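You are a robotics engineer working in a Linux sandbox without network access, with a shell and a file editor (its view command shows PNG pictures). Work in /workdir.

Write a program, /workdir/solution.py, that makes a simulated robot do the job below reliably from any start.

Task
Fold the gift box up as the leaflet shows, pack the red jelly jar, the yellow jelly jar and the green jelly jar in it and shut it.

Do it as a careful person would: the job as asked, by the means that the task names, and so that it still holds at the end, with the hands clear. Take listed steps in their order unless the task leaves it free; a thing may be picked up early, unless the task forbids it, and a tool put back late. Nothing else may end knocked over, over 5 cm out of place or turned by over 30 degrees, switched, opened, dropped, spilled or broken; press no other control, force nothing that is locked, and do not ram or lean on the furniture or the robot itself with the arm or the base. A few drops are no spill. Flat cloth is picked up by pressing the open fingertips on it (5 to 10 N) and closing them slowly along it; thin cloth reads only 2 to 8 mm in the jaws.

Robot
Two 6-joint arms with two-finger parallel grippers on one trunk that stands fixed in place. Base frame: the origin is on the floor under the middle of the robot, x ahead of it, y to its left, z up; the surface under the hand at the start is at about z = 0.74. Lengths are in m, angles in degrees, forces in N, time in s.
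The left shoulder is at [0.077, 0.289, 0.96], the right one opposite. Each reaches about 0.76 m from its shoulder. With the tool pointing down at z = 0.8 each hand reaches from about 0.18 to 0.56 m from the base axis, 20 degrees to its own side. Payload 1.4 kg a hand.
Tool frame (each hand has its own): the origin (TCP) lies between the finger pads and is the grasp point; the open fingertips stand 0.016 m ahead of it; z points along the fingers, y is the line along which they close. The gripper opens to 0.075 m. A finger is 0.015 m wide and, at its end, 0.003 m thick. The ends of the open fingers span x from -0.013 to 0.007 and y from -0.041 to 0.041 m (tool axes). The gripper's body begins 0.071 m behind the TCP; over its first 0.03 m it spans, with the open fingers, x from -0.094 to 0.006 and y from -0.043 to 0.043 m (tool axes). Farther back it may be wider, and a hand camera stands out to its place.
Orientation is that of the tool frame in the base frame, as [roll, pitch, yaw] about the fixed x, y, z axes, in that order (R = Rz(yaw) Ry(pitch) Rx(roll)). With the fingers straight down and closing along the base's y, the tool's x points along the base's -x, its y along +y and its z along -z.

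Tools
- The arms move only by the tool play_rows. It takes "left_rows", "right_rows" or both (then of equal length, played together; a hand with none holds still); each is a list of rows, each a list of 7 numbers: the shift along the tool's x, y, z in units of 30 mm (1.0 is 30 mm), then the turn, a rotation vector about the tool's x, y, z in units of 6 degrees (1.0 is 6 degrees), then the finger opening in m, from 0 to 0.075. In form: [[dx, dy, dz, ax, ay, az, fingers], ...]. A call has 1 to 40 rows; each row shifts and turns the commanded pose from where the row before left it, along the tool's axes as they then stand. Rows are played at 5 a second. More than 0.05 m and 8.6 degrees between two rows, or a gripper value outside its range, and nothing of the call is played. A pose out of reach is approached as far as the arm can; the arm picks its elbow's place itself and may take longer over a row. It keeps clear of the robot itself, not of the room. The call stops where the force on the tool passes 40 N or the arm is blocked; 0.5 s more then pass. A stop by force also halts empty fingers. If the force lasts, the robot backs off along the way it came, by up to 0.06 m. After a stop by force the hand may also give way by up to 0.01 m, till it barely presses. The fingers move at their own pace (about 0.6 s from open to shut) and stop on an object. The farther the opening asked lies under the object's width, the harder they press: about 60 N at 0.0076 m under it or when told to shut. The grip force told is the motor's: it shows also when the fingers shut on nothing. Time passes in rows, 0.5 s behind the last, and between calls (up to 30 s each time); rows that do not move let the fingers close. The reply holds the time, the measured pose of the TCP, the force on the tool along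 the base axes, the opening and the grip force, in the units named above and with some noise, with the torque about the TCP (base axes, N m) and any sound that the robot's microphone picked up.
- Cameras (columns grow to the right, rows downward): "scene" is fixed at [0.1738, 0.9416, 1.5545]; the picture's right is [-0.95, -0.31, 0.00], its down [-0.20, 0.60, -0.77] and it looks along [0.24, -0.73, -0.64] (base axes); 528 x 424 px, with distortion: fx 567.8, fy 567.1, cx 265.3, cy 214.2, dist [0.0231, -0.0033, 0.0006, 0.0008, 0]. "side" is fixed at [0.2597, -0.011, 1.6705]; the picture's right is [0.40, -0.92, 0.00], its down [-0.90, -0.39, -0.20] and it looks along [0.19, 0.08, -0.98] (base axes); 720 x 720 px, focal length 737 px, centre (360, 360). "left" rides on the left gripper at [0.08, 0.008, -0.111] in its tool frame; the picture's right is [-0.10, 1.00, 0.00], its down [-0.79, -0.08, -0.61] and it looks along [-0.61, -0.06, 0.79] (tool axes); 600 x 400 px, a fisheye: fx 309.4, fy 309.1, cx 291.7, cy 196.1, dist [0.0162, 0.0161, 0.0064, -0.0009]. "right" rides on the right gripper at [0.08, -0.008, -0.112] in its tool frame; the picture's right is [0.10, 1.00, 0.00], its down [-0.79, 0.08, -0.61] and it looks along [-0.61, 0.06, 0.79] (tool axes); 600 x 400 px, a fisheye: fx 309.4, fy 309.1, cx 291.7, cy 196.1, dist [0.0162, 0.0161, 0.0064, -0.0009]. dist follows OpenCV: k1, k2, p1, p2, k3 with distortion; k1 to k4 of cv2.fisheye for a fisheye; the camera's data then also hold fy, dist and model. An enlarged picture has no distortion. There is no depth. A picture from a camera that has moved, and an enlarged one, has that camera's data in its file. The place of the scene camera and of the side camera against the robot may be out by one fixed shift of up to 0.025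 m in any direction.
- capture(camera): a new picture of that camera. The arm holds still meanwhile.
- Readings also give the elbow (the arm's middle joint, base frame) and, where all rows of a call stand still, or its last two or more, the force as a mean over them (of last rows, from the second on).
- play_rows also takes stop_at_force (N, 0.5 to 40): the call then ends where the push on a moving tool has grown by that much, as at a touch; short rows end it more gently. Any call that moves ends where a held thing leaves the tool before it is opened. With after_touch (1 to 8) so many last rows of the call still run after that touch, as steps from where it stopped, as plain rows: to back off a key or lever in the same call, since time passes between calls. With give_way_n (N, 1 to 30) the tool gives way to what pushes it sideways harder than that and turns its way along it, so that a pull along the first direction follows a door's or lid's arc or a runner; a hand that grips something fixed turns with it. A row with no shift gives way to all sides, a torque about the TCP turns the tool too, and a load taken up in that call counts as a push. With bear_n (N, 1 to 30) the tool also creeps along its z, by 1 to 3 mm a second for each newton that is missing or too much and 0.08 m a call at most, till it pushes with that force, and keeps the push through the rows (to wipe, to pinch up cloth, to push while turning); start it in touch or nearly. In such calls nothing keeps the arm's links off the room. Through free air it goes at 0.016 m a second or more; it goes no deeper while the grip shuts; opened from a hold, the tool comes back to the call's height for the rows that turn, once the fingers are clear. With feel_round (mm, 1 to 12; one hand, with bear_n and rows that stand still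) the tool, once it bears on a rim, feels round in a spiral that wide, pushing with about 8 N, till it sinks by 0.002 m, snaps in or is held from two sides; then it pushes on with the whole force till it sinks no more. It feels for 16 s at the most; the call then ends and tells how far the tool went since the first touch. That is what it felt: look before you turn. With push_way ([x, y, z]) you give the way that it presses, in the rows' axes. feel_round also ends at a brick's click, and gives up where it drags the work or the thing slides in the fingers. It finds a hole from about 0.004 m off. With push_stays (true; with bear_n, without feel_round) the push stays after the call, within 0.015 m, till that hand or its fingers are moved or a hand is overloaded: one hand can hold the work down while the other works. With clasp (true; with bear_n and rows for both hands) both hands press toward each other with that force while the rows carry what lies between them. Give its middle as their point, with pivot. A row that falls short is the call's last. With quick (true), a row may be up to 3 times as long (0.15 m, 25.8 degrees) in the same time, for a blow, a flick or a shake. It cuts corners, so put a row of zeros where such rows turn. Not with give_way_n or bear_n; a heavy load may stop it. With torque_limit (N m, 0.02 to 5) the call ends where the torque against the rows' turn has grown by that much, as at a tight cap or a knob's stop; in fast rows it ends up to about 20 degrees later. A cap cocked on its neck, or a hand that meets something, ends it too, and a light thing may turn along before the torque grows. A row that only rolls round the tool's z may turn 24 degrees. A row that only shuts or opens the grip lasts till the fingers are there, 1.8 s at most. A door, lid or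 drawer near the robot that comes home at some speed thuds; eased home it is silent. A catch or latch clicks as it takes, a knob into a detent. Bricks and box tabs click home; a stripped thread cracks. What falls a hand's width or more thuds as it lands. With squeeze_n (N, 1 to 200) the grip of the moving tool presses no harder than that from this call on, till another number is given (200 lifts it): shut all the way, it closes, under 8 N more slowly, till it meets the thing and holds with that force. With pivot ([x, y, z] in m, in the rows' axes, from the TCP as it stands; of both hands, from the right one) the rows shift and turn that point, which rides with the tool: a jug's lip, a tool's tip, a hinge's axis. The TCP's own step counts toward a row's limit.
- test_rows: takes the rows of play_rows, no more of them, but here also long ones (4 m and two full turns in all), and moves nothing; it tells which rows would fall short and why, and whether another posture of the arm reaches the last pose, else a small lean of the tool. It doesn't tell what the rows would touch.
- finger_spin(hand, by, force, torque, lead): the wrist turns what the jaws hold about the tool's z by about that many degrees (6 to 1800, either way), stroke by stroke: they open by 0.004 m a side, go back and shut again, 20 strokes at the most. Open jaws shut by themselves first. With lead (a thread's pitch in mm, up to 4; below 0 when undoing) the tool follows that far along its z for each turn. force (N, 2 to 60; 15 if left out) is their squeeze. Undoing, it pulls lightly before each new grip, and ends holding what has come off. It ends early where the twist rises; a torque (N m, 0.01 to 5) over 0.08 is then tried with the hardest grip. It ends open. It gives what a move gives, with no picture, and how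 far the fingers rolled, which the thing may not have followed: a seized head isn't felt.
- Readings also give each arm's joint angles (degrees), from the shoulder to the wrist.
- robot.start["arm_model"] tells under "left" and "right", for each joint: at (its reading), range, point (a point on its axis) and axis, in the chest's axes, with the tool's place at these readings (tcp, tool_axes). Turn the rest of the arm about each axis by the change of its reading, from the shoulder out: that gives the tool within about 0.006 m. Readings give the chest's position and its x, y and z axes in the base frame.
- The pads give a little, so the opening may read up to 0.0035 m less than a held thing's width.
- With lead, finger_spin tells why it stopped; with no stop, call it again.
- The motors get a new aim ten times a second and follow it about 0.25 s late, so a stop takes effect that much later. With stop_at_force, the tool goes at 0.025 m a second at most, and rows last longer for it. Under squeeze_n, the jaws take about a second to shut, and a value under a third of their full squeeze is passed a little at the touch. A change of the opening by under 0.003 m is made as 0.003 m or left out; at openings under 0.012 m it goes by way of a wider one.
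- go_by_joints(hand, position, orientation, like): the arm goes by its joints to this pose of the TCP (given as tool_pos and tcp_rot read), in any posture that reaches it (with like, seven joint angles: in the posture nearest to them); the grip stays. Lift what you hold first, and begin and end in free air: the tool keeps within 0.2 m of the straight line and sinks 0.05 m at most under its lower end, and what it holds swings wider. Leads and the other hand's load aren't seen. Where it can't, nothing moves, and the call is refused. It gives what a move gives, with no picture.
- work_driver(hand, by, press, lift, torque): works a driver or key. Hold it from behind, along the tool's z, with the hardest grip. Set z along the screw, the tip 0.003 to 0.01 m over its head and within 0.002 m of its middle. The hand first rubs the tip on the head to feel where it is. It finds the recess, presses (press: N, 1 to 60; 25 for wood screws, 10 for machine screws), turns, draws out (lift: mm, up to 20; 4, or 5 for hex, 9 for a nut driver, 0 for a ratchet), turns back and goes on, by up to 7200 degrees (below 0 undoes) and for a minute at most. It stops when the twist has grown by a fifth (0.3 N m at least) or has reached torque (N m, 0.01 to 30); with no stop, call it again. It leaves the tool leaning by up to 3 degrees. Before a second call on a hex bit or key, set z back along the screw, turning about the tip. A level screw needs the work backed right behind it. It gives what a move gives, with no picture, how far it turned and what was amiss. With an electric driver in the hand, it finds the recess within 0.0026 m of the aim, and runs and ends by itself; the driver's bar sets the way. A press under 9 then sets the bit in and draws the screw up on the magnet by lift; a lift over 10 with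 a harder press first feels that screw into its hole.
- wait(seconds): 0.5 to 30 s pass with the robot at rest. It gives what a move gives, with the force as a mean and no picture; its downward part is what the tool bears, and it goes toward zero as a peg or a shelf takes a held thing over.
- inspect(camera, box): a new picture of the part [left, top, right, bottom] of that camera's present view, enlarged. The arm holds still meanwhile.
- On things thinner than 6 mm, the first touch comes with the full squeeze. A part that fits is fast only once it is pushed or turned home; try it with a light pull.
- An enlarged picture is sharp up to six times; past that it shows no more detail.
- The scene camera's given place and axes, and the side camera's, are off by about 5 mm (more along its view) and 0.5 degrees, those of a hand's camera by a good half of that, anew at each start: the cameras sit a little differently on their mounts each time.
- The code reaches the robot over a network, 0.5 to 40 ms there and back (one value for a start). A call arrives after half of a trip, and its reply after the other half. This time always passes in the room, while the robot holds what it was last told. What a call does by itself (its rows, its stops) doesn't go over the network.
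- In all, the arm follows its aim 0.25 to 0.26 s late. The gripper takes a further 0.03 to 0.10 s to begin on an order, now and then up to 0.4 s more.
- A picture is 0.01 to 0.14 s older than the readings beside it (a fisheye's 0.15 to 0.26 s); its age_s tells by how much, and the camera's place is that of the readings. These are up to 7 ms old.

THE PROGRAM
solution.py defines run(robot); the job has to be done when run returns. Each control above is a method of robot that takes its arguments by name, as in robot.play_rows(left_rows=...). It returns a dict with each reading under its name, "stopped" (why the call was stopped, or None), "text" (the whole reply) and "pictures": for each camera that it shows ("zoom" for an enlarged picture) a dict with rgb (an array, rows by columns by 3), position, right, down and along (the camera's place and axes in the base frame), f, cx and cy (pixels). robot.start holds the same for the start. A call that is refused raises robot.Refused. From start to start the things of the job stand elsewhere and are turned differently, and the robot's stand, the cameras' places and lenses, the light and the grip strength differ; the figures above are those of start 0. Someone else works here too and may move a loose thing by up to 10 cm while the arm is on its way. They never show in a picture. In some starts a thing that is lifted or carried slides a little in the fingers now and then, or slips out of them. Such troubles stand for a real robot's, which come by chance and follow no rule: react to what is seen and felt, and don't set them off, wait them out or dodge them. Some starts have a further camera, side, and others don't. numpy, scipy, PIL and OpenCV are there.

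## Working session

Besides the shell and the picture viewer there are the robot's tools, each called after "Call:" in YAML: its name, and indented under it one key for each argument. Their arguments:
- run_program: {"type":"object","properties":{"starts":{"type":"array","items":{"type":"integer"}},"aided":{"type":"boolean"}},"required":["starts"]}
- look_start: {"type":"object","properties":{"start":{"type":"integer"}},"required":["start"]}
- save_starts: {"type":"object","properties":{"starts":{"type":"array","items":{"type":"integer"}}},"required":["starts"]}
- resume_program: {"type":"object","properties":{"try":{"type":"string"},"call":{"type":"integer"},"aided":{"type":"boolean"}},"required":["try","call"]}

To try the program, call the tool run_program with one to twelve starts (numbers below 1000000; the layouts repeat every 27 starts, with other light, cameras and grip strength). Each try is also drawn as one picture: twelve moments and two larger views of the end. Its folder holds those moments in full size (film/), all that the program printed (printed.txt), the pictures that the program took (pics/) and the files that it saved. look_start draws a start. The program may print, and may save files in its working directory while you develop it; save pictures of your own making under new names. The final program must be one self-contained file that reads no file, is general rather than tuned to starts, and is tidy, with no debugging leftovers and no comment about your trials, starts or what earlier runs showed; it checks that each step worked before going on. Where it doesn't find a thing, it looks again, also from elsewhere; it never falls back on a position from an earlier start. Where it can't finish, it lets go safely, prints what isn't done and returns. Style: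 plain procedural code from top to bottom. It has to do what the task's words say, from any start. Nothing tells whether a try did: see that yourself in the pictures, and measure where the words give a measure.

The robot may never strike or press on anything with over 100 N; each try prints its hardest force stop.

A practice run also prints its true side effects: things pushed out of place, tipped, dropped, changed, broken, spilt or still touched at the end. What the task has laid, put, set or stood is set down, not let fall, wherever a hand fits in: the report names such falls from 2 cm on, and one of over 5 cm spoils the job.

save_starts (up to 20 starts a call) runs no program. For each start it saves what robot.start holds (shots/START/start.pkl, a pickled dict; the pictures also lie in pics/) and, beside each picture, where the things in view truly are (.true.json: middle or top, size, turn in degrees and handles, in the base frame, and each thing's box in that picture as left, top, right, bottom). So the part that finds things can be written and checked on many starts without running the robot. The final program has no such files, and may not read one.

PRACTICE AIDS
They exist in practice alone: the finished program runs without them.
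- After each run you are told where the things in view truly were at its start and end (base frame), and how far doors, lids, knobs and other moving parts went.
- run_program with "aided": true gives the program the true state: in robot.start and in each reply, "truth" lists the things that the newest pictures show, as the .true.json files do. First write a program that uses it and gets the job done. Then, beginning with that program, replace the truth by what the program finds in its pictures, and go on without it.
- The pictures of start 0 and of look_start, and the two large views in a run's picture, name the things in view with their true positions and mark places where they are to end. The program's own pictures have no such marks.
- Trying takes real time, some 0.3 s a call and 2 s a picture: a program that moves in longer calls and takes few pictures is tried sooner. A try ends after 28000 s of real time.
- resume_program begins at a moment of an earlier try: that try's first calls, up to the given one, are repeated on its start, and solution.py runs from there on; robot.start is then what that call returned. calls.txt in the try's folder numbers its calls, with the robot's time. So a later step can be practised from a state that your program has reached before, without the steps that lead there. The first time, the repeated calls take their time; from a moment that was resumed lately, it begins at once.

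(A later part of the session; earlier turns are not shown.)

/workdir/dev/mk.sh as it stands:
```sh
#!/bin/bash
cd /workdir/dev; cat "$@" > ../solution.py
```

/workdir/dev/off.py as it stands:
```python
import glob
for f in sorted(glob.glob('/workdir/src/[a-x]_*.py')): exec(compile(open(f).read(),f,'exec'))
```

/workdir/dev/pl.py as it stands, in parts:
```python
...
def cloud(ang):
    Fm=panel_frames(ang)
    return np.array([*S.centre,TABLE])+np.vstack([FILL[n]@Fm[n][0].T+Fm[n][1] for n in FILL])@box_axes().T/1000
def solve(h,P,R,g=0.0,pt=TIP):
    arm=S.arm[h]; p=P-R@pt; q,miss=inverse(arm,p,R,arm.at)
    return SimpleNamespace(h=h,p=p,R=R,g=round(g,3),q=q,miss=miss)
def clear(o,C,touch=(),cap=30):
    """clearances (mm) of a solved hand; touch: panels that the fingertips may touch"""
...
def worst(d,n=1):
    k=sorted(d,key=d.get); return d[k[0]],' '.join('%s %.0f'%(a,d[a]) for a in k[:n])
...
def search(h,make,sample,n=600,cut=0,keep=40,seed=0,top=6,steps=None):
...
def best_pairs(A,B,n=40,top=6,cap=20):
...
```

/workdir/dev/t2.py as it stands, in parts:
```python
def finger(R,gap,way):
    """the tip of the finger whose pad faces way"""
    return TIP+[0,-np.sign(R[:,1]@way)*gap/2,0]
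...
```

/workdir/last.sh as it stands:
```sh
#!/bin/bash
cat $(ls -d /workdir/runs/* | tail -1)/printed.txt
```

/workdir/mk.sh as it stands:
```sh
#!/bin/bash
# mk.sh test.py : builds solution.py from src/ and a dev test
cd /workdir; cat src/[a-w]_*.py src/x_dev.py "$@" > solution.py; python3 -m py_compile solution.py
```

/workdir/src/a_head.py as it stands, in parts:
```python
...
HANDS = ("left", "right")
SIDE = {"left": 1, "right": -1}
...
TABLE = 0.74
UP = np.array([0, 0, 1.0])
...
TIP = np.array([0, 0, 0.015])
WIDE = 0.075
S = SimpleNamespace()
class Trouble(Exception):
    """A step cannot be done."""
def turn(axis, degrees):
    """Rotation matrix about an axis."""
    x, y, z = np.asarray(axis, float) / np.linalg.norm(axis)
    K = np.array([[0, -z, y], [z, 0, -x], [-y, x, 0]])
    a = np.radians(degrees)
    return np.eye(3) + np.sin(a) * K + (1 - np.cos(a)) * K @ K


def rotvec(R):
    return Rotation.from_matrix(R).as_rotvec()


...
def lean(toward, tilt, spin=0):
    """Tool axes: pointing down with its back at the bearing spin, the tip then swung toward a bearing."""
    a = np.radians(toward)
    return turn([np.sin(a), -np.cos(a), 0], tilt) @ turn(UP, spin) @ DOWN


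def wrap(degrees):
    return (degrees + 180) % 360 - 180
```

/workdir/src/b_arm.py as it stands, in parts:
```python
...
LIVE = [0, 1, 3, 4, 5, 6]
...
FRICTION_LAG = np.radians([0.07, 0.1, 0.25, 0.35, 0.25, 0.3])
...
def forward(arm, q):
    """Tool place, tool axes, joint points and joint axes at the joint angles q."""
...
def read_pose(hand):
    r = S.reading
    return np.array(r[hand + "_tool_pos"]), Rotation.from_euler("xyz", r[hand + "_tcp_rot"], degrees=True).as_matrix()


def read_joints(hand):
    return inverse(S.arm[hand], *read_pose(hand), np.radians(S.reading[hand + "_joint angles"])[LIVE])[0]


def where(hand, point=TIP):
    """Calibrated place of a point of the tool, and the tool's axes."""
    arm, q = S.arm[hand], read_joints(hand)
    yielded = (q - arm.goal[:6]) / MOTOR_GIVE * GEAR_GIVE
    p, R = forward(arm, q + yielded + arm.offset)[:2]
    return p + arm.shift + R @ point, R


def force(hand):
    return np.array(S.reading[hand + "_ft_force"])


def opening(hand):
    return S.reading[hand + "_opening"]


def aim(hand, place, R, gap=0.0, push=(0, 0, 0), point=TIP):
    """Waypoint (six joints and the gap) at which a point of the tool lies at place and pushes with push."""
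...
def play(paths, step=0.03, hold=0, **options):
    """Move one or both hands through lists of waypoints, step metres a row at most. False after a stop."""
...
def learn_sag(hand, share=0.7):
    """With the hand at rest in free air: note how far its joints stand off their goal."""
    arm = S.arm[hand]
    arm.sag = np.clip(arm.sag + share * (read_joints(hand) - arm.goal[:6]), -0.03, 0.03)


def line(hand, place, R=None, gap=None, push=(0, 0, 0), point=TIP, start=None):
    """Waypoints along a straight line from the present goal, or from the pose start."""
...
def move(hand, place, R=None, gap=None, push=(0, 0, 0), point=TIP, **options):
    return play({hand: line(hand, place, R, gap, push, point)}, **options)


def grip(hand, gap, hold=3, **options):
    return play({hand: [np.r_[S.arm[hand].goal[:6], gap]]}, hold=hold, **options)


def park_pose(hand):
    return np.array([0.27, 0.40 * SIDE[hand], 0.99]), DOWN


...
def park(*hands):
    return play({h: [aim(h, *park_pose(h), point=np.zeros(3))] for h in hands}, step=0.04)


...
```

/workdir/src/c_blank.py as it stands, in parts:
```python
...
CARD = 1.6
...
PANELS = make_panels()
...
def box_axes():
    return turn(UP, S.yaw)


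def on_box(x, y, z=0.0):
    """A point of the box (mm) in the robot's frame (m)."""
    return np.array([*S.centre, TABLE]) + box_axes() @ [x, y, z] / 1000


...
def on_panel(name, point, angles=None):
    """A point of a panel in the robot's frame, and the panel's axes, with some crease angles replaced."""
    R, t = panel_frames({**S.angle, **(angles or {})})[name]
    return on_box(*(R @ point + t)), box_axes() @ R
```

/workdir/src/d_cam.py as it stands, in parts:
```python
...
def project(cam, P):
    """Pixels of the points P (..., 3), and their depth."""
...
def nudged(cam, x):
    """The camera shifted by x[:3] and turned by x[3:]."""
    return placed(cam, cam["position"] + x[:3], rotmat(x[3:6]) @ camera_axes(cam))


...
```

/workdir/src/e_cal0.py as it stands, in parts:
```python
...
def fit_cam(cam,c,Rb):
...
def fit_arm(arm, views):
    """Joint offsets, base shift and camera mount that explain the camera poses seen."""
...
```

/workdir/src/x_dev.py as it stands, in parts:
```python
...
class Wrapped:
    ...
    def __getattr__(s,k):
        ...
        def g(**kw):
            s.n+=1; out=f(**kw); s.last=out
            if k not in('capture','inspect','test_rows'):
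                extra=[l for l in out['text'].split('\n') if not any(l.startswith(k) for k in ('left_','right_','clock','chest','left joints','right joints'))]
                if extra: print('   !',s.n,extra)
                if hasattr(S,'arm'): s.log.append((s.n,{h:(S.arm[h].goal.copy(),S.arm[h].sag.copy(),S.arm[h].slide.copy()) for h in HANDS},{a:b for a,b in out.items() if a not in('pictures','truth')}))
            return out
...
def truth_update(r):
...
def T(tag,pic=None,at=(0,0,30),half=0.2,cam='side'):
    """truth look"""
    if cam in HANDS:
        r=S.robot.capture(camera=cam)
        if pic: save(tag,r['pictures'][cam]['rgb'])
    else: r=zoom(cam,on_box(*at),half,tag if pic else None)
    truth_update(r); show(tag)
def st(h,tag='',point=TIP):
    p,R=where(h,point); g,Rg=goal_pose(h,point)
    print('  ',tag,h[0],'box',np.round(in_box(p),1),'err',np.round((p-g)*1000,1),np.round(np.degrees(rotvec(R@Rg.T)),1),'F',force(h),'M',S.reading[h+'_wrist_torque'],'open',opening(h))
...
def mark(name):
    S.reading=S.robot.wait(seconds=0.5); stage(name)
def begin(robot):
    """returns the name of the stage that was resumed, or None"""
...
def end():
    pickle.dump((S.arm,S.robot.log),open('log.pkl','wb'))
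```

Call:
resume_program:
  try: "025_start19"
  call: 62
  aided: true

```text
start 19: the program ran to its end; ended at 103 s after 46 calls; force stops 1, the hardest at 40 N; side effects: none; picture: runs/029_start19/film.png
truly, at the start (base frame, m): gift box middle [0.478, 0.036, 0.741], turned -84.0 degrees; red jelly jar middle [0.467, -0.251, 0.761], turned 82.0 degrees; gift box inside top [0.482, 0.036, 0.742], turned -84.0 degrees; yellow jelly jar middle [0.615, -0.329, 0.761], turned 88.0 degrees; green jelly jar middle [0.62, -0.232, 0.761], turned -156.0 degrees; gift box front wall middle [0.399, 0.027, 0.741], turned to 0.0 degrees (shut 90.0, open 0.0); gift box left front ear middle [0.389, 0.138, 0.741], turned to -0.0 degrees (shut 90.0, open 0.0); gift box right inner wall middle [0.497, -0.145, 0.741], turned to -0.0 degrees (shut 90.0, open 0.0); gift box right front ear middle [0.411, -0.083, 0.741], turned to -0.0 degrees (shut 90.0, open 0.0); gift box right wall top middle [0.493, -0.115, 0.741], turned to -0.0 degrees (shut 90.0, open 0.0); gift box right outer wall middle [0.49, -0.084, 0.741], turned to -0.0 degrees (shut 90.0, open 0.0); gift box left outer wall middle [0.466, 0.155, 0.741], turned to -0.0 degrees (shut 90.0, open 0.0); gift box left wall top middle [0.462, 0.186, 0.741], turned to -0.0 degrees (shut 90.0, open 0.0); gift box left inner wall middle [0.459, 0.216, 0.741], turned to -0.0 degrees (shut 90.0, open 0.0); gift box right back ear middle [0.567, -0.066, 0.741], turned to 0.0 degrees (shut 90.0, open 0.0); gift box back wall middle [0.558, 0.044, 0.741], turned to -0.0 degrees (shut 90.0, open 0.0)
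truly, at the end (base frame, m): gift box middle [0.467, 0.028, 0.741], turned -64.0 degrees; red jelly jar middle [0.467, -0.251, 0.761], turned 82.0 degrees; gift box inside top [0.471, 0.03, 0.742], turned -64.0 degrees; yellow jelly jar middle [0.615, -0.329, 0.761], turned 88.0 degrees; green jelly jar middle [0.62, -0.232, 0.761], turned -156.0 degrees; gift box left outer wall middle [0.414, 0.136, 0.741], turned to -0.0 degrees (shut 90.0, open 0.0); gift box right outer wall middle [0.521, -0.079, 0.741], turned to -0.0 degrees (shut 90.0, open 0.0); gift box left wall top middle [0.4, 0.164, 0.741], turned to 0.2 degrees (shut 90.0, open 0.0); gift box right wall top middle [0.535, -0.107, 0.741], turned to 0.3 degrees (shut 90.0, open 0.0); gift box right inner wall middle [0.548, -0.135, 0.741], turned to 0.0 degrees (shut 90.0, open 0.0); gift box left inner wall middle [0.386, 0.191, 0.741], turned to 0.0 degrees (shut 90.0, open 0.0); gift box right back ear middle [0.586, -0.036, 0.741], turned to 1.2 degrees (shut 90.0, open 0.0); gift box left back ear middle [0.488, 0.162, 0.741], turned to 1.2 degrees (shut 90.0, open 0.0); gift box left front ear middle [0.348, 0.092, 0.741], turned to 0.4 degrees (shut 90.0, open 0.0); gift box right front ear middle [0.446, -0.106, 0.741], turned to 0.4 degrees (shut 90.0, open 0.0); gift box right lid wing middle [0.657, 0.006, 0.741], turned to 0.7 degrees (shut 90.0, open 0.0)
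truly, parts that move: gift box front wall turns from 90 (shut) to 0 (open) degrees: 0 at the start, 0 to 0.1 on the way, 0.1 at the end; gift box left front ear turns from 90 (shut) to 0 (open) degrees: -0 at the start, -0 to 0.4 on the way, 0.4 at the end; gift box right inner wall turns from 90 (shut) to 0 (open) degrees: -0 at the start, -0 to -0 on the way, 0 at the end; gift box right front ear turns from 90 (shut) to 0 (open) degrees: -0 at the start, -0 to 0.4 on the way, 0.4 at the end; gift box right wall top turns from 90 (shut) to 0 (open) degrees: -0 at the start, -0 to 0.3 on the way, 0.3 at the end; gift box right outer wall turns from 90 (shut) to 0 (open) degrees: -0 at the start, -0 to 0.4 on the way, -0 at the end; gift box left outer wall turns from 90 (shut) to 0 (open) degrees: -0 at the start, -0 to 0.2 on the way, -0 at the end; gift box left wall top turns from 90 (shut) to 0 (open) degrees: -0 at the start, -0.1 to 0.2 on the way, 0.2 at the end
> 2  | c [470.3  21.6] yaw -69.3 
     l on blank [-78.7  61.5   4. ] lag [-6.1  2.6  2.4] F [-4.8 -0.2  7.6]
     r on blank [74.6 38.7  5.2] lag [13.9  0.6  3.6] F [ 5.6  0.6 10.9]
   ! 87 ['stops so far: 1, the hardest at 40 N']
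>> 3  | c [468.4  24.9] yaw -74.3 
     l on blank [-78.3  64.2   3.8] lag [-10.1   3.3   2.2] F [-4.9  2.   9.8]
     r on blank [73.4 36.8  4.5] lag [17.7 -0.7  2.9] F [ 5.9 -0.8 12. ]
   ! 89 ['stops so far: 1, the hardest at 40 N']
>> 4  | c [466.6  29.7] yaw -80.9 
     l on blank [-77.   67.1   3.6] lag [-11.3   4.3   2. ] F [-6.4  2.6  9.6]
     r on blank [70.9 33.7  4.8] lag [18.  -2.1  3.2] F [ 5.4 -1.9 10.8]
   ! 91 ['stops so far: 1, the hardest at 40 N']
>> 5  | c [465.8  35.5] yaw -87.2 
     l on blank [-73.7  71.7   3.6] lag [-10.3   4.9   2. ] F [-5.9  3.1 10.1]
     r on blank [68.4 30.   4.3] lag [18.3 -3.   2.7] F [ 5.6 -3.4 12. ]
   ! 93 ['stops so far: 1, the hardest at 40 N']
   ! 94 ['stops so far: 1, the hardest at 40 N']
   ! 95 ['stops so far: 1, the hardest at 40 N']
   ! 96 ['stops so far: 1, the hardest at 40 N']
>> 0  | c [465.7  35.4] yaw -87.2 
     l on blank [-130.9   20.3    2.8] lag [0.1 0.8 1.2] F [-0.3 -0.2  3.1]
     r on blank [130.2  22.2   3.1] lag [ 2.2 -0.1  1.5] F [ 0.3 -0.7  5.1]
   ! 98 ['stops so far: 1, the hardest at 40 N']
>> 1  | c [466.   35.6] yaw -83.9 
     l on blank [-128.2   18.3    3.6] lag [4.5 0.1 2. ] F [2.4 0.  2.1]
     r on blank [132.9  24.1   3. ] lag [-1.5 -2.   1.4] F [-2.  -0.9  6.1]
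   ! 100 ['stops so far: 1, the hardest at 40 N']
>> 2  | c [467.1  34.3] yaw -78.9 
     l on blank [-127.2   16.5    3.3] lag [6.2 0.1 1.7] F [2.1 0.9 2.9]
     r on blank [133.   25.9   3.1] lag [-0.8 -1.9  1.5] F [-4.3 -2.4  4. ]
   ! 102 ['stops so far: 1, the hardest at 40 N']
>> 3  | c [468.  33.] yaw -73.6 
     l on blank [-126.2   14.4    3.5] lag [6.5 0.1 1.9] F [3.1 1.6 4.1]
     r on blank [132.6  28.4   3.5] lag [ 0.7 -1.1  1.9] F [-2.1 -1.   3.2]
   ! 104 ['stops so far: 1, the hardest at 40 N']
>> 4  | c [466.3  30.6] yaw -68.2 
     l on blank [-126.1   13.1    3.3] lag [ 4.3 -0.   1.7] F [ 2.7 -0.9  2.8]
     r on blank [132.7  31.2   3.5] lag [ 0.2 -1.5  1.9] F [-3.6  0.3  2.6]
   ! 106 ['stops so far: 1, the hardest at 40 N']
>> 5  | c [467.   28.3] yaw -63.8 
     l on blank [-125.4   11.2    3.3] lag [ 6.2 -0.1  1.7] F [3.4 1.8 4.2]
     r on blank [131.7  35.8   4.2] lag [ 1.2 -1.2  2.6] F [-2.4 -1.8  2.5]
   ! 108 ['stops so far: 1, the hardest at 40 N']
```

```bash
cd /workdir; ./last.sh | head -24
```

```text
resumed 025_start19_cal 70_271_390_992_269_-395_995 70_272_390_992_269_-395_995
>> start  | c [478.1  35.8] yaw -84.1 
>> 0  | c [477.9  35.4] yaw -84.1 
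     l on blank [-65.5  83.5   3.4] lag [-0.2  0.7  1.8] F [-1.1  0.5  9.1]
     r on blank [63.4  7.4  2.9] lag [0.7 0.6 1.3] F [-0.6 -0.2  9.8]
>> 1  | c [479.1  34. ] yaw -82.0 
     l on blank [-65.3  83.2   4.2] lag [10.2 -2.5  2.6] F [ 4.6 -2.4  5.6]
     r on blank [67.   9.9  3.6] lag [-5.1  1.2  2. ] F [-2.8  1.2  5.2]
>> 2  | c [479.6  30.6] yaw -76.2 
     l on blank [-64.   78.3   4.5] lag [11.1 -3.7  2.9] F [ 5.2 -1.1  6.9]
     r on blank [70.5 15.2  3.2] lag [-5.1  0.1  1.6] F [-4.3 -0.3  5.5]
>> 3  | c [479.9  27.7] yaw -70.1 
     l on blank [-65.3  74.    4.2] lag [10.9 -0.8  2.6] F [ 4.6 -0.1  5.8]
     r on blank [72.9 18.   3.1] lag [-7.7 -0.3  1.5] F [-5.3 -1.1  7.4]
>> 4  | c [480.9  25.1] yaw -65.0 
     l on blank [-65.1  70.1   4.3] lag [13.4  0.9  2.7] F [4.7 1.  6.2]
     r on blank [74.4 20.3  3.1] lag [-11.5  -1.7   1.5] F [-6.3 -1.7 10.8]
>> 5  | c [473.4  17.5] yaw -60.5 
     l on blank [-65.3  67.7   4.2] lag [ 8.9 -0.7  2.6] F [3.9 0.2 5.9]
     r on blank [82.  48.4 -4.4] lag [ 1.4 -2.4 -6. ] F [ 1.4 -0.4  2.9]
   ! 80 ['stops so far: 1, the hardest at 40 N', 'stopped in row 2 (right hand): the force on the tool passed its limit at 40 N (the readings are from after the stop); the commanded pose is now the measured one']
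   ! 81 ['stops so far: 1, the hardest at 40 N']
>> 0  | c [474.   16.3] yaw -60.3 
     l on blank [-76.8  52.8   3.2] lag [0.9 1.6 1.6] F [-1.1  0.1 10.1]
```

```bash
cd /workdir; cat > /tmp/a.py <<'E'
exec(open('/workdir/dev/pl.py').read())
S.yaw=0; S.centre=np.array([0.42,0.0])
print('tuck pinch')
C=cloud({})
for h in HANDS:
    for x in (-40,0):
        print(h,x,[worst(clear(solve(h,on_box(x,202,CARD),lean(90,a,0),0.064,np.array([0,-0.033,0.015])),C,list(PANELS)))[1] for a in (0,20,30,40,50)])
print('front pinch')
for h in HANDS:
    for x in (-45,-30,30):
        print(h,x,[worst(clear(solve(h,on_box(x,-44,CARD),lean(-90,a,0),0.064,np.array([0,0.033,0.015])),C,list(PANELS)))[1] for a in (0,20,30,40,50)])
print('back wall holder')
Cs=[cloud({'back':a,'lid':5,'tuck':18,'front':22}) for a in (128,120,110,100)]
def mk(a,t,s,x,y):
    if not -45<=x<=80 or abs(y)>42: return
    return [(on_box(x,y,CARD),lean(a,t,s),0.0,TIP,C,('base',)) for C in Cs]
B=search('right',mk,lambda r:(r.uniform(30,120),r.uniform(35,60),r.uniform(-60,90),r.uniform(-45,80),r.uniform(-42,0)),n=1000,top=5,cut=-15)
print('front wall holder')
Cs=[cloud({'back':80,'lid':0,'tuck':18,'front':a}) for a in (145,130,115,100)]
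def mk(a,t,s,x,y):
    if not -50<=x<=80 or abs(y)>42: return
    return [(on_box(x,y,CARD),lean(a,t,s),0.0,TIP,C,('base',)) for C in Cs]
B=search('left',mk,lambda r:(r.uniform(-60,90),r.uniform(0,55),r.uniform(-120,60),r.uniform(-45,80),r.uniform(0,40)),n=1500,top=5,cut=-5)
def mk(a,t,s,x):
    if abs(x)>85 or abs(x)<22: return
    out=[]
    for b in (145,120,90,60,40):
        ang={'back':80,'tuck':18,'front':b}
        out.append((on_panel('front',[x,-96,-5],ang)[0],lean(a,t,s),0.0,TIP,cloud(ang),('front',)))
    return out
A=search('right',mk,lambda r:(r.uniform(30,150),r.uniform(20,65),r.uniform(-60,120),r.uniform(-80,80)),n=800,top=5,cut=-5)
best_pairs(A,B,n=15)
E
python3 /tmp/a.py
```

```text
tuck pinch
left -40 ['mid+1/tuck 34', 'mid-1/lid 28', 'mid-1/lid 26', 'mid-1/lid 22', 'q4 14']
left 0 ['mid+1/tuck 34', 'mid-1/lid 28', 'mid-1/lid 26', 'q4 21', 'q4 8']
right -40 ['MISS -200', 'MISS -141', 'MISS -106', 'mid-1/lid 22', 'plate/lid 16']
right 0 ['MISS -232', 'MISS -164', 'MISS -131', 'MISS -102', 'plate/wing+ 15']
front pinch
left -45 ['q4 22', 'mid+1/base 27', 'mid+1/base 24', 'mid+1/base 21', 'plate/base 17']
left -30 ['q3 11', 'mid+1/base 27', 'mid+1/base 24', 'mid+1/base 21', 'plate/base 17']
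left 30 ['MISS -144', 'q3 25', 'mid+1/base 24', 'mid+1/base 21', 'plate/base 15']
right -45 ['mid+1/base 34', 'q4 23', 'q4 8', 'MISS -217', 'MISS -222']
right -30 ['mid+1/base 34', 'q4 20', 'q4 4', 'MISS -166', 'MISS -222']
right 30 ['q4 32', 'MISS -117', 'MISS -168', 'MISS -193', 'MISS -223']
back wall holder
   right (77, 43, -6, 44, -33) 12 #0 root-1/front 12
   right (67, 43, -11, 44, -33) 11 #0 plate/front 11
   right (77, 43, -6, 54, -28) 11 #0 plate/front 11
   right (82, 43, -1, 44, -38) 10 #0 tip-1/front 10
   right (82, 43, -1, 49, -38) 10 #0 tip-1/front 10
front wall holder
   left (78, 12, -2, -29, 23) 9 #0 mid-1/front 9
   left (50, 11, -3, 20, 19) 9 #0 mid-1/front 9
   left (60, 11, -8, 10, 24) 9 #0 plate/lid 9
   left (34, 15, -3, 49, 21) 8 #0 plate/lid 8
   left (40, 21, -8, -5, 29) 8 #3 plate/front 8
   right (91, 51, 107, -41) 21 #4 mid-1/front 21
   right (89, 49, 55, 31) 20 #4 mid+1/front 20
   right (91, 48, 109, 33) 20 #4 mid-1/front 20
   right (91, 48, 119, 28) 20 #4 mid-1/front 20
   right (91, 46, 82, -61) 20 #4 mid+1/front 20
  PAIR 3 (85, 59, 5, -59) 20 (34, 15, -3, 49, 21) 8 arms 18
  PAIR 2 (85, 59, 8, 33) 20 (37, 11, 0, -49, 17) 8 arms 17
  PAIR 1 (85, 59, 5, -59) 20 (51, 19, 4, 49, 32) 8 arms 16
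  PAIR 0 (85, 59, 8, 33) 20 (53, 12, 3, -29, 23) 8 arms 15
  PAIR 0 (85, 59, 8, 33) 20 (30, 21, 2, 15, 24) 8 arms 15
  PAIR -0 (86, 51, 102, -46) 20 (60, 6, -3, 0, 19) 8 arms 15
```

```bash
cd /workdir; python3 - <<'E'
p='src/x_dev.py'; s=open(p).read()
s=s.replace("'left joints','right joints'","'left joints','right joints','stops so far'"); open(p,'w').write(s)
p='src/b_arm.py'; s=open(p).read()
s=s.replace('''def park_pose(hand):''','''def finger(R, gap, facing):
    """Tool point at the tip of the finger whose pad faces the given way."""
    return TIP - [0, np.sign(R[:, 1] @ facing) * gap / 2, 0]


def corner(R, way):
    """Tool point of the closed fingertips that leads when they go the given way."""
    return TIP + np.clip(4 * (way @ R), -1, 1) * [0.006, 0.0027, 0]


def hover(targets, gap=0.0, height=0.06):
    """Bring hands to just over their targets (place, axes, tool point), by way of a point higher up."""
    play({h: [aim(h, p + height * UP, R, gap, point=point)] for h, (p, R, point) in targets.items()}, step=0.04)
    play({h: line(h, p + 0.005 * UP, point=point) for h, (p, R, point) in targets.items()}, step=0.025)
    for h in targets:
        learn_sag(h)


def land(hand, place, R, point=TIP):
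    """Lower a point of the tool until it is felt to touch; gives where it does."""
    gap, free = S.arm[hand].goal[6], force(hand)[2]
    for depth in (0.002, 0.0045, 0.007):
        play({hand: [aim(hand, place - depth * UP, R, gap, point=point)]}, step=0.005)
        touched = where(hand, point)[0]
        if force(hand)[2] - free > 2.5 and touched[2] > place[2] - depth + 0.0012:
            return touched
    raise Trouble("the %s hand finds nothing to press on" % hand)


def park_pose(hand):''')
open(p,'w').write(s)
E
cat > src/g_slide.py <<'E'

# ---------------------------------------------------------------- sliding the flat blank over the table
HUB = (0, 45)
TURNING_PLACE = np.array([0.42, 0.04])


def drag(tracks):
    """Press closed fingertips on the card, each right under its wrist, and lead them along their tracks."""
    axes = {h: lean(-25 * SIDE[h], 12, -25 * SIDE[h]) for h in tracks}
    points = {h: corner(axes[h], -UP) for h in tracks}
    hover({h: (t[0], axes[h], points[h]) for h, t in tracks.items()})
    press, ways = -4 * UP, {}
    for h, t in tracks.items():
        R, point = axes[h], points[h]
        t = t + land(h, t[0], R, point) - t[0]
        heading = np.gradient(t, axis=0)
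        heading /= np.linalg.norm(heading, axis=1)[:, None] + 0.0003
        ways[h] = [aim(h, p, R, 0, press + 3 * d, point) for p, d in zip([*t, t[-1]], [*heading, heading[-1]])]
        ways[h] += [aim(h, t[-1], R, 0, press, point), aim(h, t[-1] + 0.006 * UP, R, point=point)]
    play(ways, step=0.012)
    play({h: line(h, t[-1] + 0.06 * UP) for h, t in tracks.items()})


def slide_once(hub, yaw):
    """One stroke that takes the blank toward a pose: one hand from afar, both hands near by."""
    here = on_box(*HUB, CARD)
    shift = np.r_[hub - here[:2], 0]
    if np.linalg.norm(shift) > 0.05:
        start = on_box(0, 0, CARD)
        drag({"left" if start[1] + shift[1] / 2 > 0 else "right": np.linspace(start, start + shift, 8)})
        return
    swing = np.clip(wrap(yaw - S.yaw) * 1.15, -64, 64)
    steps = np.linspace(0, 1, 4 + int(abs(swing) / 8))
    drag({h: np.array([here + shift * t + turn(UP, swing * (t - 0.5)) @ [0, 0.095 * SIDE[h], 0] for t in steps])
          for h in HANDS})
E
cat > src/h_fold.py <<'E'

# ---------------------------------------------------------------- folding
def crimp(hand, crease, outward, width, roll):
    """Start a flap that lies flat: one fingertip presses behind its crease, the other takes its edge and rolls it up."""
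    gap = min(WIDE, width + 0.018)
    axis = np.cross(outward, UP)
    flat = lean(0, 0, wrap(2 * np.degrees(np.arctan2(axis[1], axis[0]))) / 2)
    inner = finger(flat, gap + 0.002, outward)
    R = turn(axis, -np.degrees(CARD / 1000 / gap)) @ flat
    place = crease - 0.008 * outward
    hover({hand: (place, R, inner)}, gap)
    place = land(hand, place, R, inner)
    load = inner * [1, 0.5, 1]
    play({hand: [aim(hand, place + R @ (load - inner), R, gap, -23 * UP, load)]}, step=0.004); st(hand, 'pressed', inner)
    grip(hand, width - 0.004, hold=6, squeeze_n=12); st(hand, 'closed', inner)
    inner = finger(flat, opening(hand) + 0.002, outward)
    place = where(hand, inner)[0]
    play({hand: [aim(hand, place, turn(axis, a) @ flat, width - 0.004, -23 * UP, inner)
                 for a in np.linspace(0, roll, 7)]}); st(hand, 'rolled', inner)
    T('rolled')
    R = turn(axis, roll) @ flat
    grip(hand, WIDE, hold=2)
    play({hand: [aim(hand, place, R, WIDE, point=inner), aim(hand, place + 0.07 * UP, R, WIDE, point=inner)]}, step=0.02)


def hold_down(hand, x, y, R, newtons):
    """Press the base on the table with the closed fingertips."""
    point, place = corner(R, -UP), on_box(x, y, CARD)
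    hover({hand: (place, R, point)})
    place = land(hand, place, R, point)
    play({hand: [aim(hand, place, R, 0, -newtons * UP, point)]}, step=0.008)
    return place, R, point


def let_go(hand, held):
    """Take the holding fingertips off the base and draw them back along their own line."""
    place, R, point = held
    clear = place + 0.004 * UP
    play({hand: [aim(hand, place, R, point=point), aim(hand, clear, R, point=point)]}, step=0.012)
    move(hand, clear - 0.13 * R[:, 2], point=point)


def pushing(hand, R, panel, x, y, angles, newtons, along=0.0):
    """Waypoint at which the closed fingertips push on the outer face of a panel, and along it toward its crease."""
    place, Q = on_panel(panel, [x, y, -CARD / 2], angles)
    toward_crease = Q @ np.cross([*PANELS[panel][2], 0], UP)
    return aim(hand, place, R, 0, newtons * Q[:, 2] + along * toward_crease, corner(R, Q[:, 2]))
E
cat > dev/t4.py <<'E'
def run(robot):
    at=begin(robot)
    if at=='cal':
        S.angle={}
        for i in range(6):
            slide_once(np.array([0.42,0.045]),0); T('slid')
            if abs(S.yaw)<4 and np.linalg.norm(on_box(*HUB)[:2]-[0.42,0.045])<0.01: break
        park('right'); mark('O1'); at='O1'
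    if at=='O1':
        y=box_axes()[:,1]
        crimp('left',on_box(-20,208.7,CARD),y,0.0515,40); T('tuck',1,(0,200,10),0.12,'scene')
        crimp('left',on_box(-40,-51,CARD),-y,0.0573,45); T('front',1,(0,-60,10),0.12,'side')
        park('left'); T('both',1,cam='scene',at=(0,50,0),half=0.25)
        mark('crimped')
    end()
E
./mk.sh dev/t4.py
```

```text
(no output)
```

Call:
resume_program:
  try: "025_start19"
  call: 62
  aided: true

```text
start 19: the program crashed; ended at 153 s after 62 calls; force stops 0; side effects: none; picture: runs/030_start19/film.png
truly, at the start (base frame, m): gift box middle [0.478, 0.036, 0.741], turned -84.0 degrees; red jelly jar middle [0.467, -0.251, 0.761], turned 82.0 degrees; gift box inside top [0.482, 0.036, 0.742], turned -84.0 degrees; yellow jelly jar middle [0.615, -0.329, 0.761], turned 88.0 degrees; green jelly jar middle [0.62, -0.232, 0.761], turned -156.0 degrees; gift box front wall middle [0.399, 0.027, 0.741], turned to 0.0 degrees (shut 90.0, open 0.0); gift box left front ear middle [0.389, 0.138, 0.741], turned to -0.0 degrees (shut 90.0, open 0.0); gift box right inner wall middle [0.497, -0.145, 0.741], turned to -0.0 degrees (shut 90.0, open 0.0); gift box right front ear middle [0.411, -0.083, 0.741], turned to -0.0 degrees (shut 90.0, open 0.0); gift box right wall top middle [0.493, -0.115, 0.741], turned to -0.0 degrees (shut 90.0, open 0.0); gift box right outer wall middle [0.49, -0.084, 0.741], turned to -0.0 degrees (shut 90.0, open 0.0); gift box left outer wall middle [0.466, 0.155, 0.741], turned to -0.0 degrees (shut 90.0, open 0.0); gift box left wall top middle [0.462, 0.186, 0.741], turned to -0.0 degrees (shut 90.0, open 0.0); gift box left inner wall middle [0.459,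 0.216, 0.741], turned to -0.0 degrees (shut 90.0, open 0.0); gift box right back ear middle [0.567, -0.066, 0.741], turned to 0.0 degrees (shut 90.0, open 0.0); gift box back wall middle [0.558, 0.044, 0.741], turned to -0.0 degrees (shut 90.0, open 0.0)
truly, at the end (base frame, m): gift box middle [0.409, -0.001, 0.741], turned -4.0 degrees; red jelly jar middle [0.467, -0.251, 0.761], turned 82.0 degrees; gift box inside top [0.41, 0.003, 0.742], turned -4.0 degrees; yellow jelly jar middle [0.615, -0.329, 0.761], turned 88.0 degrees; green jelly jar middle [0.62, -0.232, 0.761], turned -156.0 degrees; gift box tuck flap middle [0.425, 0.233, 0.747], turned to 14.5 degrees (shut 90.0, open 0.0); gift box lid middle [0.42, 0.158, 0.741], turned to -0.1 degrees (shut 90.0, open 0.0); gift box left lid wing middle [0.316, 0.166, 0.741], turned to 0.5 degrees (shut 90.0, open 0.0); gift box right lid wing middle [0.524, 0.152, 0.741], turned to 0.5 degrees (shut 90.0, open 0.0); gift box back wall middle [0.415, 0.079, 0.741], turned to -0.2 degrees (shut 90.0, open 0.0); gift box left back ear middle [0.304, 0.085, 0.741], turned to 0.5 degrees (shut 90.0, open 0.0); gift box right back ear middle [0.525, 0.07, 0.741], turned to 0.6 degrees (shut 90.0, open 0.0); gift box left outer wall middle [0.29, 0.007, 0.741], turned to -0.6 degrees (shut 90.0, open 0.0); gift box left wall top middle [0.258, 0.009, 0.741], turned to -0.1 degrees (shut 90.0, open 0.0); gift box right outer wall middle [0.529, -0.009, 0.741], turned to 0.0 degrees (shut 90.0, open 0.0); gift box left inner wall middle [0.228, 0.011, 0.74], turned to -0.0 degrees (shut 90.0, open 0.0)
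truly, parts that move: gift box front wall turns from 90 (shut) to 0 (open) degrees: 0 at the start, 0 to 0.2 on the way, 0.2 at the end; gift box left front ear turns from 90 (shut) to 0 (open) degrees: -0 at the start, -0 to -0 on the way, 0 at the end; gift box right inner wall turns from 90 (shut) to 0 (open) degrees: -0 at the start, -0 to -0 on the way, 0 at the end; gift box right front ear turns from 90 (shut) to 0 (open) degrees: -0 at the start, -0 to 0.1 on the way, 0.1 at the end; gift box right wall top turns from 90 (shut) to 0 (open) degrees: -0 at the start, -0 to -0 on the way, 0 at the end; gift box right outer wall turns from 90 (shut) to 0 (open) degrees: -0 at the start, -0 to 0.1 on the way, 0 at the end; gift box left outer wall turns from 90 (shut) to 0 (open) degrees: -0 at the start, -0.6 to -0 on the way, -0.6 at the end; gift box left wall top turns from 90 (shut) to 0 (open) degrees: -0 at the start, -0.1 to -0 on the way, -0.1 at the end
resumed 025_start19_cal 70_271_390_992_269_-395_995 70_272_390_992_269_-395_995
>> slid  | c [411.9  38.7] yaw -84.9 
>> slid  | c [377.8   1.9] yaw -40.1 
>> slid  | c [385.1  -2.6] yaw -18.3 
>> slid  | c [398.9   0.8] yaw -8.0 
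>> slid  | c [406.4   0.5] yaw -5.3 
>> slid  | c [411.1   0.7] yaw -3.6 
== STAGE O1 try 030_start19 call 113 clock 135.3
   pressed l box [-21.2 201.8  -0.1] err [-7.9 -5.6 15.4] [-2.4  2.2  0.5] F [ 2.2 -0.9 27.3] M [-0.28, 0.02, -0.01] open 0.0695
   closed l box [-23.  199.9  -0.1] err [-9.8 -7.4 15.4] [-2.6  2.3  0.3] F [ 1.1 -0.1 25.7] M [-0.36, 0.0, 0.02] open 0.0598
   rolled l box [-22.6 206.6  -1.6] err [-15.8  33.2  30.2] [ 9.4  5.4 -4.3] F [ 2.7 -1.5 20.9] M [-0.27, -0.02, 0.03] open 0.0469
>> rolled tuck=15 | c [410.6   1.2] yaw -3.7 
>> tuck tuck=14 | c [409.4  -0.9] yaw -3.9 
Traceback (most recent call last):
  File "solution.py", line 656, in run
    crimp('left',on_box(-40,-51,CARD),-y,0.0573,45); T('front',1,(0,-60,10),0.12,'side')
    ~~~~~^^^^^^^^^^^^^^^^^^^^^^^^^^^^^^^^^^^^^^^^^^
  File "solution.py", line 530, in crimp
    hover({hand: (place, R, inner)}, gap)
    ~~~~~^^^^^^^^^^^^^^^^^^^^^^^^^^^^^^^^
  File "solution.py", line 226, in hover
    play({h: [aim(h, p + height * UP, R, gap, point=point)] for h, (p, R, point) in targets.items()}, step=0.04)
              ~~~^^^^^^^^^^^^^^^^^^^^^^^^^^^^^^^^^^^^^^^^^
  File "solution.py", line 135, in aim
    raise Trouble("the %s hand cannot reach %s" % (hand, np.round(place, 3)))
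<run_path>.Trouble: the left hand cannot reach [ 0.367 -0.041  0.802]
```

```bash
cd /workdir; cat > /tmp/b.py <<'E'
exec(open('/workdir/dev/off.py').read())
D=pickle.load(open('/tmp/D.pkl','rb'))
for run,h,arm,views in D:
    r=fit_arm(arm,[(c,np.linalg.cholesky(np.linalg.inv(C+np.diag([0.0007]*3+[0.0025]*3)**2)).T) for c,C in views])
    print(run,h,round(r,2),np.degrees(arm.offset),arm.shift*1000,arm.mount[:3]*1000)
for n in (19,7,5,0,3):
    s=pickle.load(open(f'/workdir/shots/{n}/start.pkl','rb')); print(n,s['chest position'],s['chest axes'][0],s['pictures']['scene']['position'],s['pictures']['scene']['along'])
    S.angle={}; import json
    t=json.load(open(f'/workdir/shots/{n}/pics/000_scene.true.json')); truth_update({'truth':t})
    for k in('scene','side'):
        c=s['pictures'][k]; x,H,m,rms=fit_cam(c,on_box(0,0),box_axes()); 
        u=project(nudged(c,x),on_box(0,0))[0]
        f=least_squares(lambda p:project(c,np.r_[p,TABLE])[0]-u,S.centre).x
        print('   ',k,'seen - true',(f-S.centre)*1000,int(m),round(rms,2))
E
python3 /tmp/b.py
```

```text
024_start19 left 0.71 [ 0.327  0.148 -0.074 -3.429  1.359  0.757] [-14.212  -0.152   1.545] [1.262 0.364 5.247]
024_start19 right 2.89 [-0.982  0.814 -0.951 -3.154 -1.861 -1.238] [-15.51   -1.344   2.189] [ 1.906 -1.808 -4.838]
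024_start7 left 0.85 [ 0.891 -0.312  0.375  1.02   2.96  -0.588] [ 4.164 -4.122 -3.975] [-1.133 -0.807  1.391]
024_start7 right 0.74 [-0.188  0.312  0.234  0.644  1.009 -1.426] [ 1.128  2.098 -1.243] [-1.219 -1.573  2.391]
024_start5 left 0.76 [-0.192  0.048 -0.014  1.479 -1.094  2.26 ] [ 5.136  3.796 -4.419] [-4.679  1.49   1.126]
024_start5 right 0.69 [-0.419  0.262 -0.138 -1.425 -0.996  1.497] [-6.787 -3.645 -1.819] [-2.724  0.121 -0.191]
19 [-0.0001, -0.0003, 0.96] [1.0, -0.0004, 0.0] [0.331 0.394 1.572] [ 0.184 -0.522 -0.833]
    scene seen - true [9.282 9.818] 237 0.12
    side seen - true [ 3.581 15.448] 243 0.18
7 [0.0, 0.0001, 0.9601] [1.0, -0.0004, 0.0] [0.186 0.702 1.367] [ 0.276 -0.766 -0.58 ]
    scene seen - true [ 21.962 -32.26 ] 218 0.12
    side seen - true [7.205 1.348] 237 0.16
5 [0.0, 0.0001, 0.9601] [1.0, -0.0004, 0.0] [ 0.383 -0.751  1.332] [ 0.114  0.827 -0.551]
    scene seen - true [19.129 20.443] 209 0.13
    side seen - true [17.507  2.312] 190 0.18
0 [0.0, -0.0001, 0.9601] [1.0, -0.0004, 0.0] [0.174 0.942 1.554] [ 0.237 -0.735 -0.635]
    scene seen - true [ 18.959 -28.498] 212 0.11
    side seen - true [11.5  -5.79] 162 0.18
3 [-0.0001, 0.0001, 0.96] [1.0, 0.0, 0.0] [ 0.779 -0.68   1.338] [-0.378  0.772 -0.511]
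    scene seen - true [-17.137  22.684] 232 0.13
    side seen - true [-2.292  3.164] 151 0.19
```

```bash
cd /workdir; cat > /tmp/b.py <<'E'
exec(open('/workdir/dev/off.py').read())
arms,log=pickle.load(open('runs/028_start19/log.pkl','rb'))
for h in HANDS:
    E=[]
    for n,g,r in log:
        S.reading=r; q=np.radians(r[h+'_joint angles'])[LIVE]; p,R=forward(arms[h],q)[:2]; p1,R1=read_pose(h)
        E.append(np.r_[(p1-p)*1000,np.degrees(rotvec(R1@R.T))])
    E=np.array(E); print(h,E.mean(0),E.std(0),np.abs(E).max(0))
    # lag statistics in free air
    X=[];Y=[]
    for n,g,r in log:
        S.reading=r; S.arm=arms; goal,sag,sl=g[h]
        if np.linalg.norm(r[h+'_ft_force'])<2.0 and read_pose(h)[0][2]>0.775: X.append(sl); Y.append(np.degrees(read_joints(h)-(goal[:6]-sag+sl*FRICTION_LAG)))
    X=np.array(X);Y=np.array(Y); print(len(X))
    for j in range(6):
        A=np.c_[np.ones(len(X)),X[:,j]]; c=np.linalg.lstsq(A,Y[:,j],rcond=None)[0]; print('  j',j,c,(Y[:,j]-A@c).std())
E
python3 /tmp/b.py
```

```text
left [ 0.011  0.374  0.023  0.001 -0.013  0.018] [0.241 0.249 0.236 0.042 0.055 0.046] [0.707 1.06  0.632 0.129 0.159 0.138]
22
  j 0 [-0.068 -0.125] 0.18971685492367835
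  j 1 [-0.123 -0.252] 0.18543742324283424
  j 2 [ 0.27  -0.233] 0.3478637948523954
  j 3 [ 0.019 -0.216] 0.31655811131039935
  j 4 [-0.134 -0.183] 0.31074026930964854
  j 5 [ 0.015 -0.238] 0.19509809105317544
right [ 0.188  0.533 -0.012  0.019 -0.022  0.046] [0.259 0.265 0.222 0.039 0.056 0.048] [0.634 1.021 0.722 0.088 0.158 0.135]
16
  j 0 [ 0.046 -0.138] 0.13237375101495974
  j 1 [ 0.15  -0.022] 0.13463058252754562
  j 2 [ 0.022 -0.033] 0.24763530950947274
  j 3 [ 0.038 -0.319] 0.19770048036391058
  j 4 [-0.149 -0.235] 0.27960880744491373
  j 5 [ 0.039 -0.296] 0.11810957576660339
```

```bash
cd /workdir; ls; ls src dev state | head -100; wc -l src/*.py; cat mk.sh last.sh
```

```text
__pycache__
dev
last.sh
m1.py
m2.py
mk.sh
pics
runs
shots
solution.py
src
start0
state
dev:
all.py
cam.py
e1.py
e2.py
e3.py
e4.py
e5.py
e6.py
e7.py
e8.py
e9.py
edge0.py
geo.py
kin.py
lib0.py
lib1.py
mk.sh
off.py
pl.py
plan.py
sheet.py
t1.py
t2.py
t3.py
t4.py

src:
a_head.py
b_arm.py
c_blank.py
d_cam.py
e_cal0.py
g_slide.py
h_fold.py
x_dev.py

state:
025_start19_cal.pkl
027_start19_placed.pkl
028_start19_placed.pkl
030_start19_O1.pkl
index.txt
   49 src/a_head.py
  221 src/b_arm.py
   64 src/c_blank.py
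   51 src/d_cam.py
   99 src/e_cal0.py
   35 src/g_slide.py
   47 src/h_fold.py
   78 src/x_dev.py
  644 total
#!/bin/bash
# mk.sh test.py : builds solution.py from src/ and a dev test
cd /workdir; cat src/[a-w]_*.py src/x_dev.py "$@" > solution.py; python3 -m py_compile solution.py
#!/bin/bash
cat $(ls -d /workdir/runs/* | tail -1)/printed.txt
```

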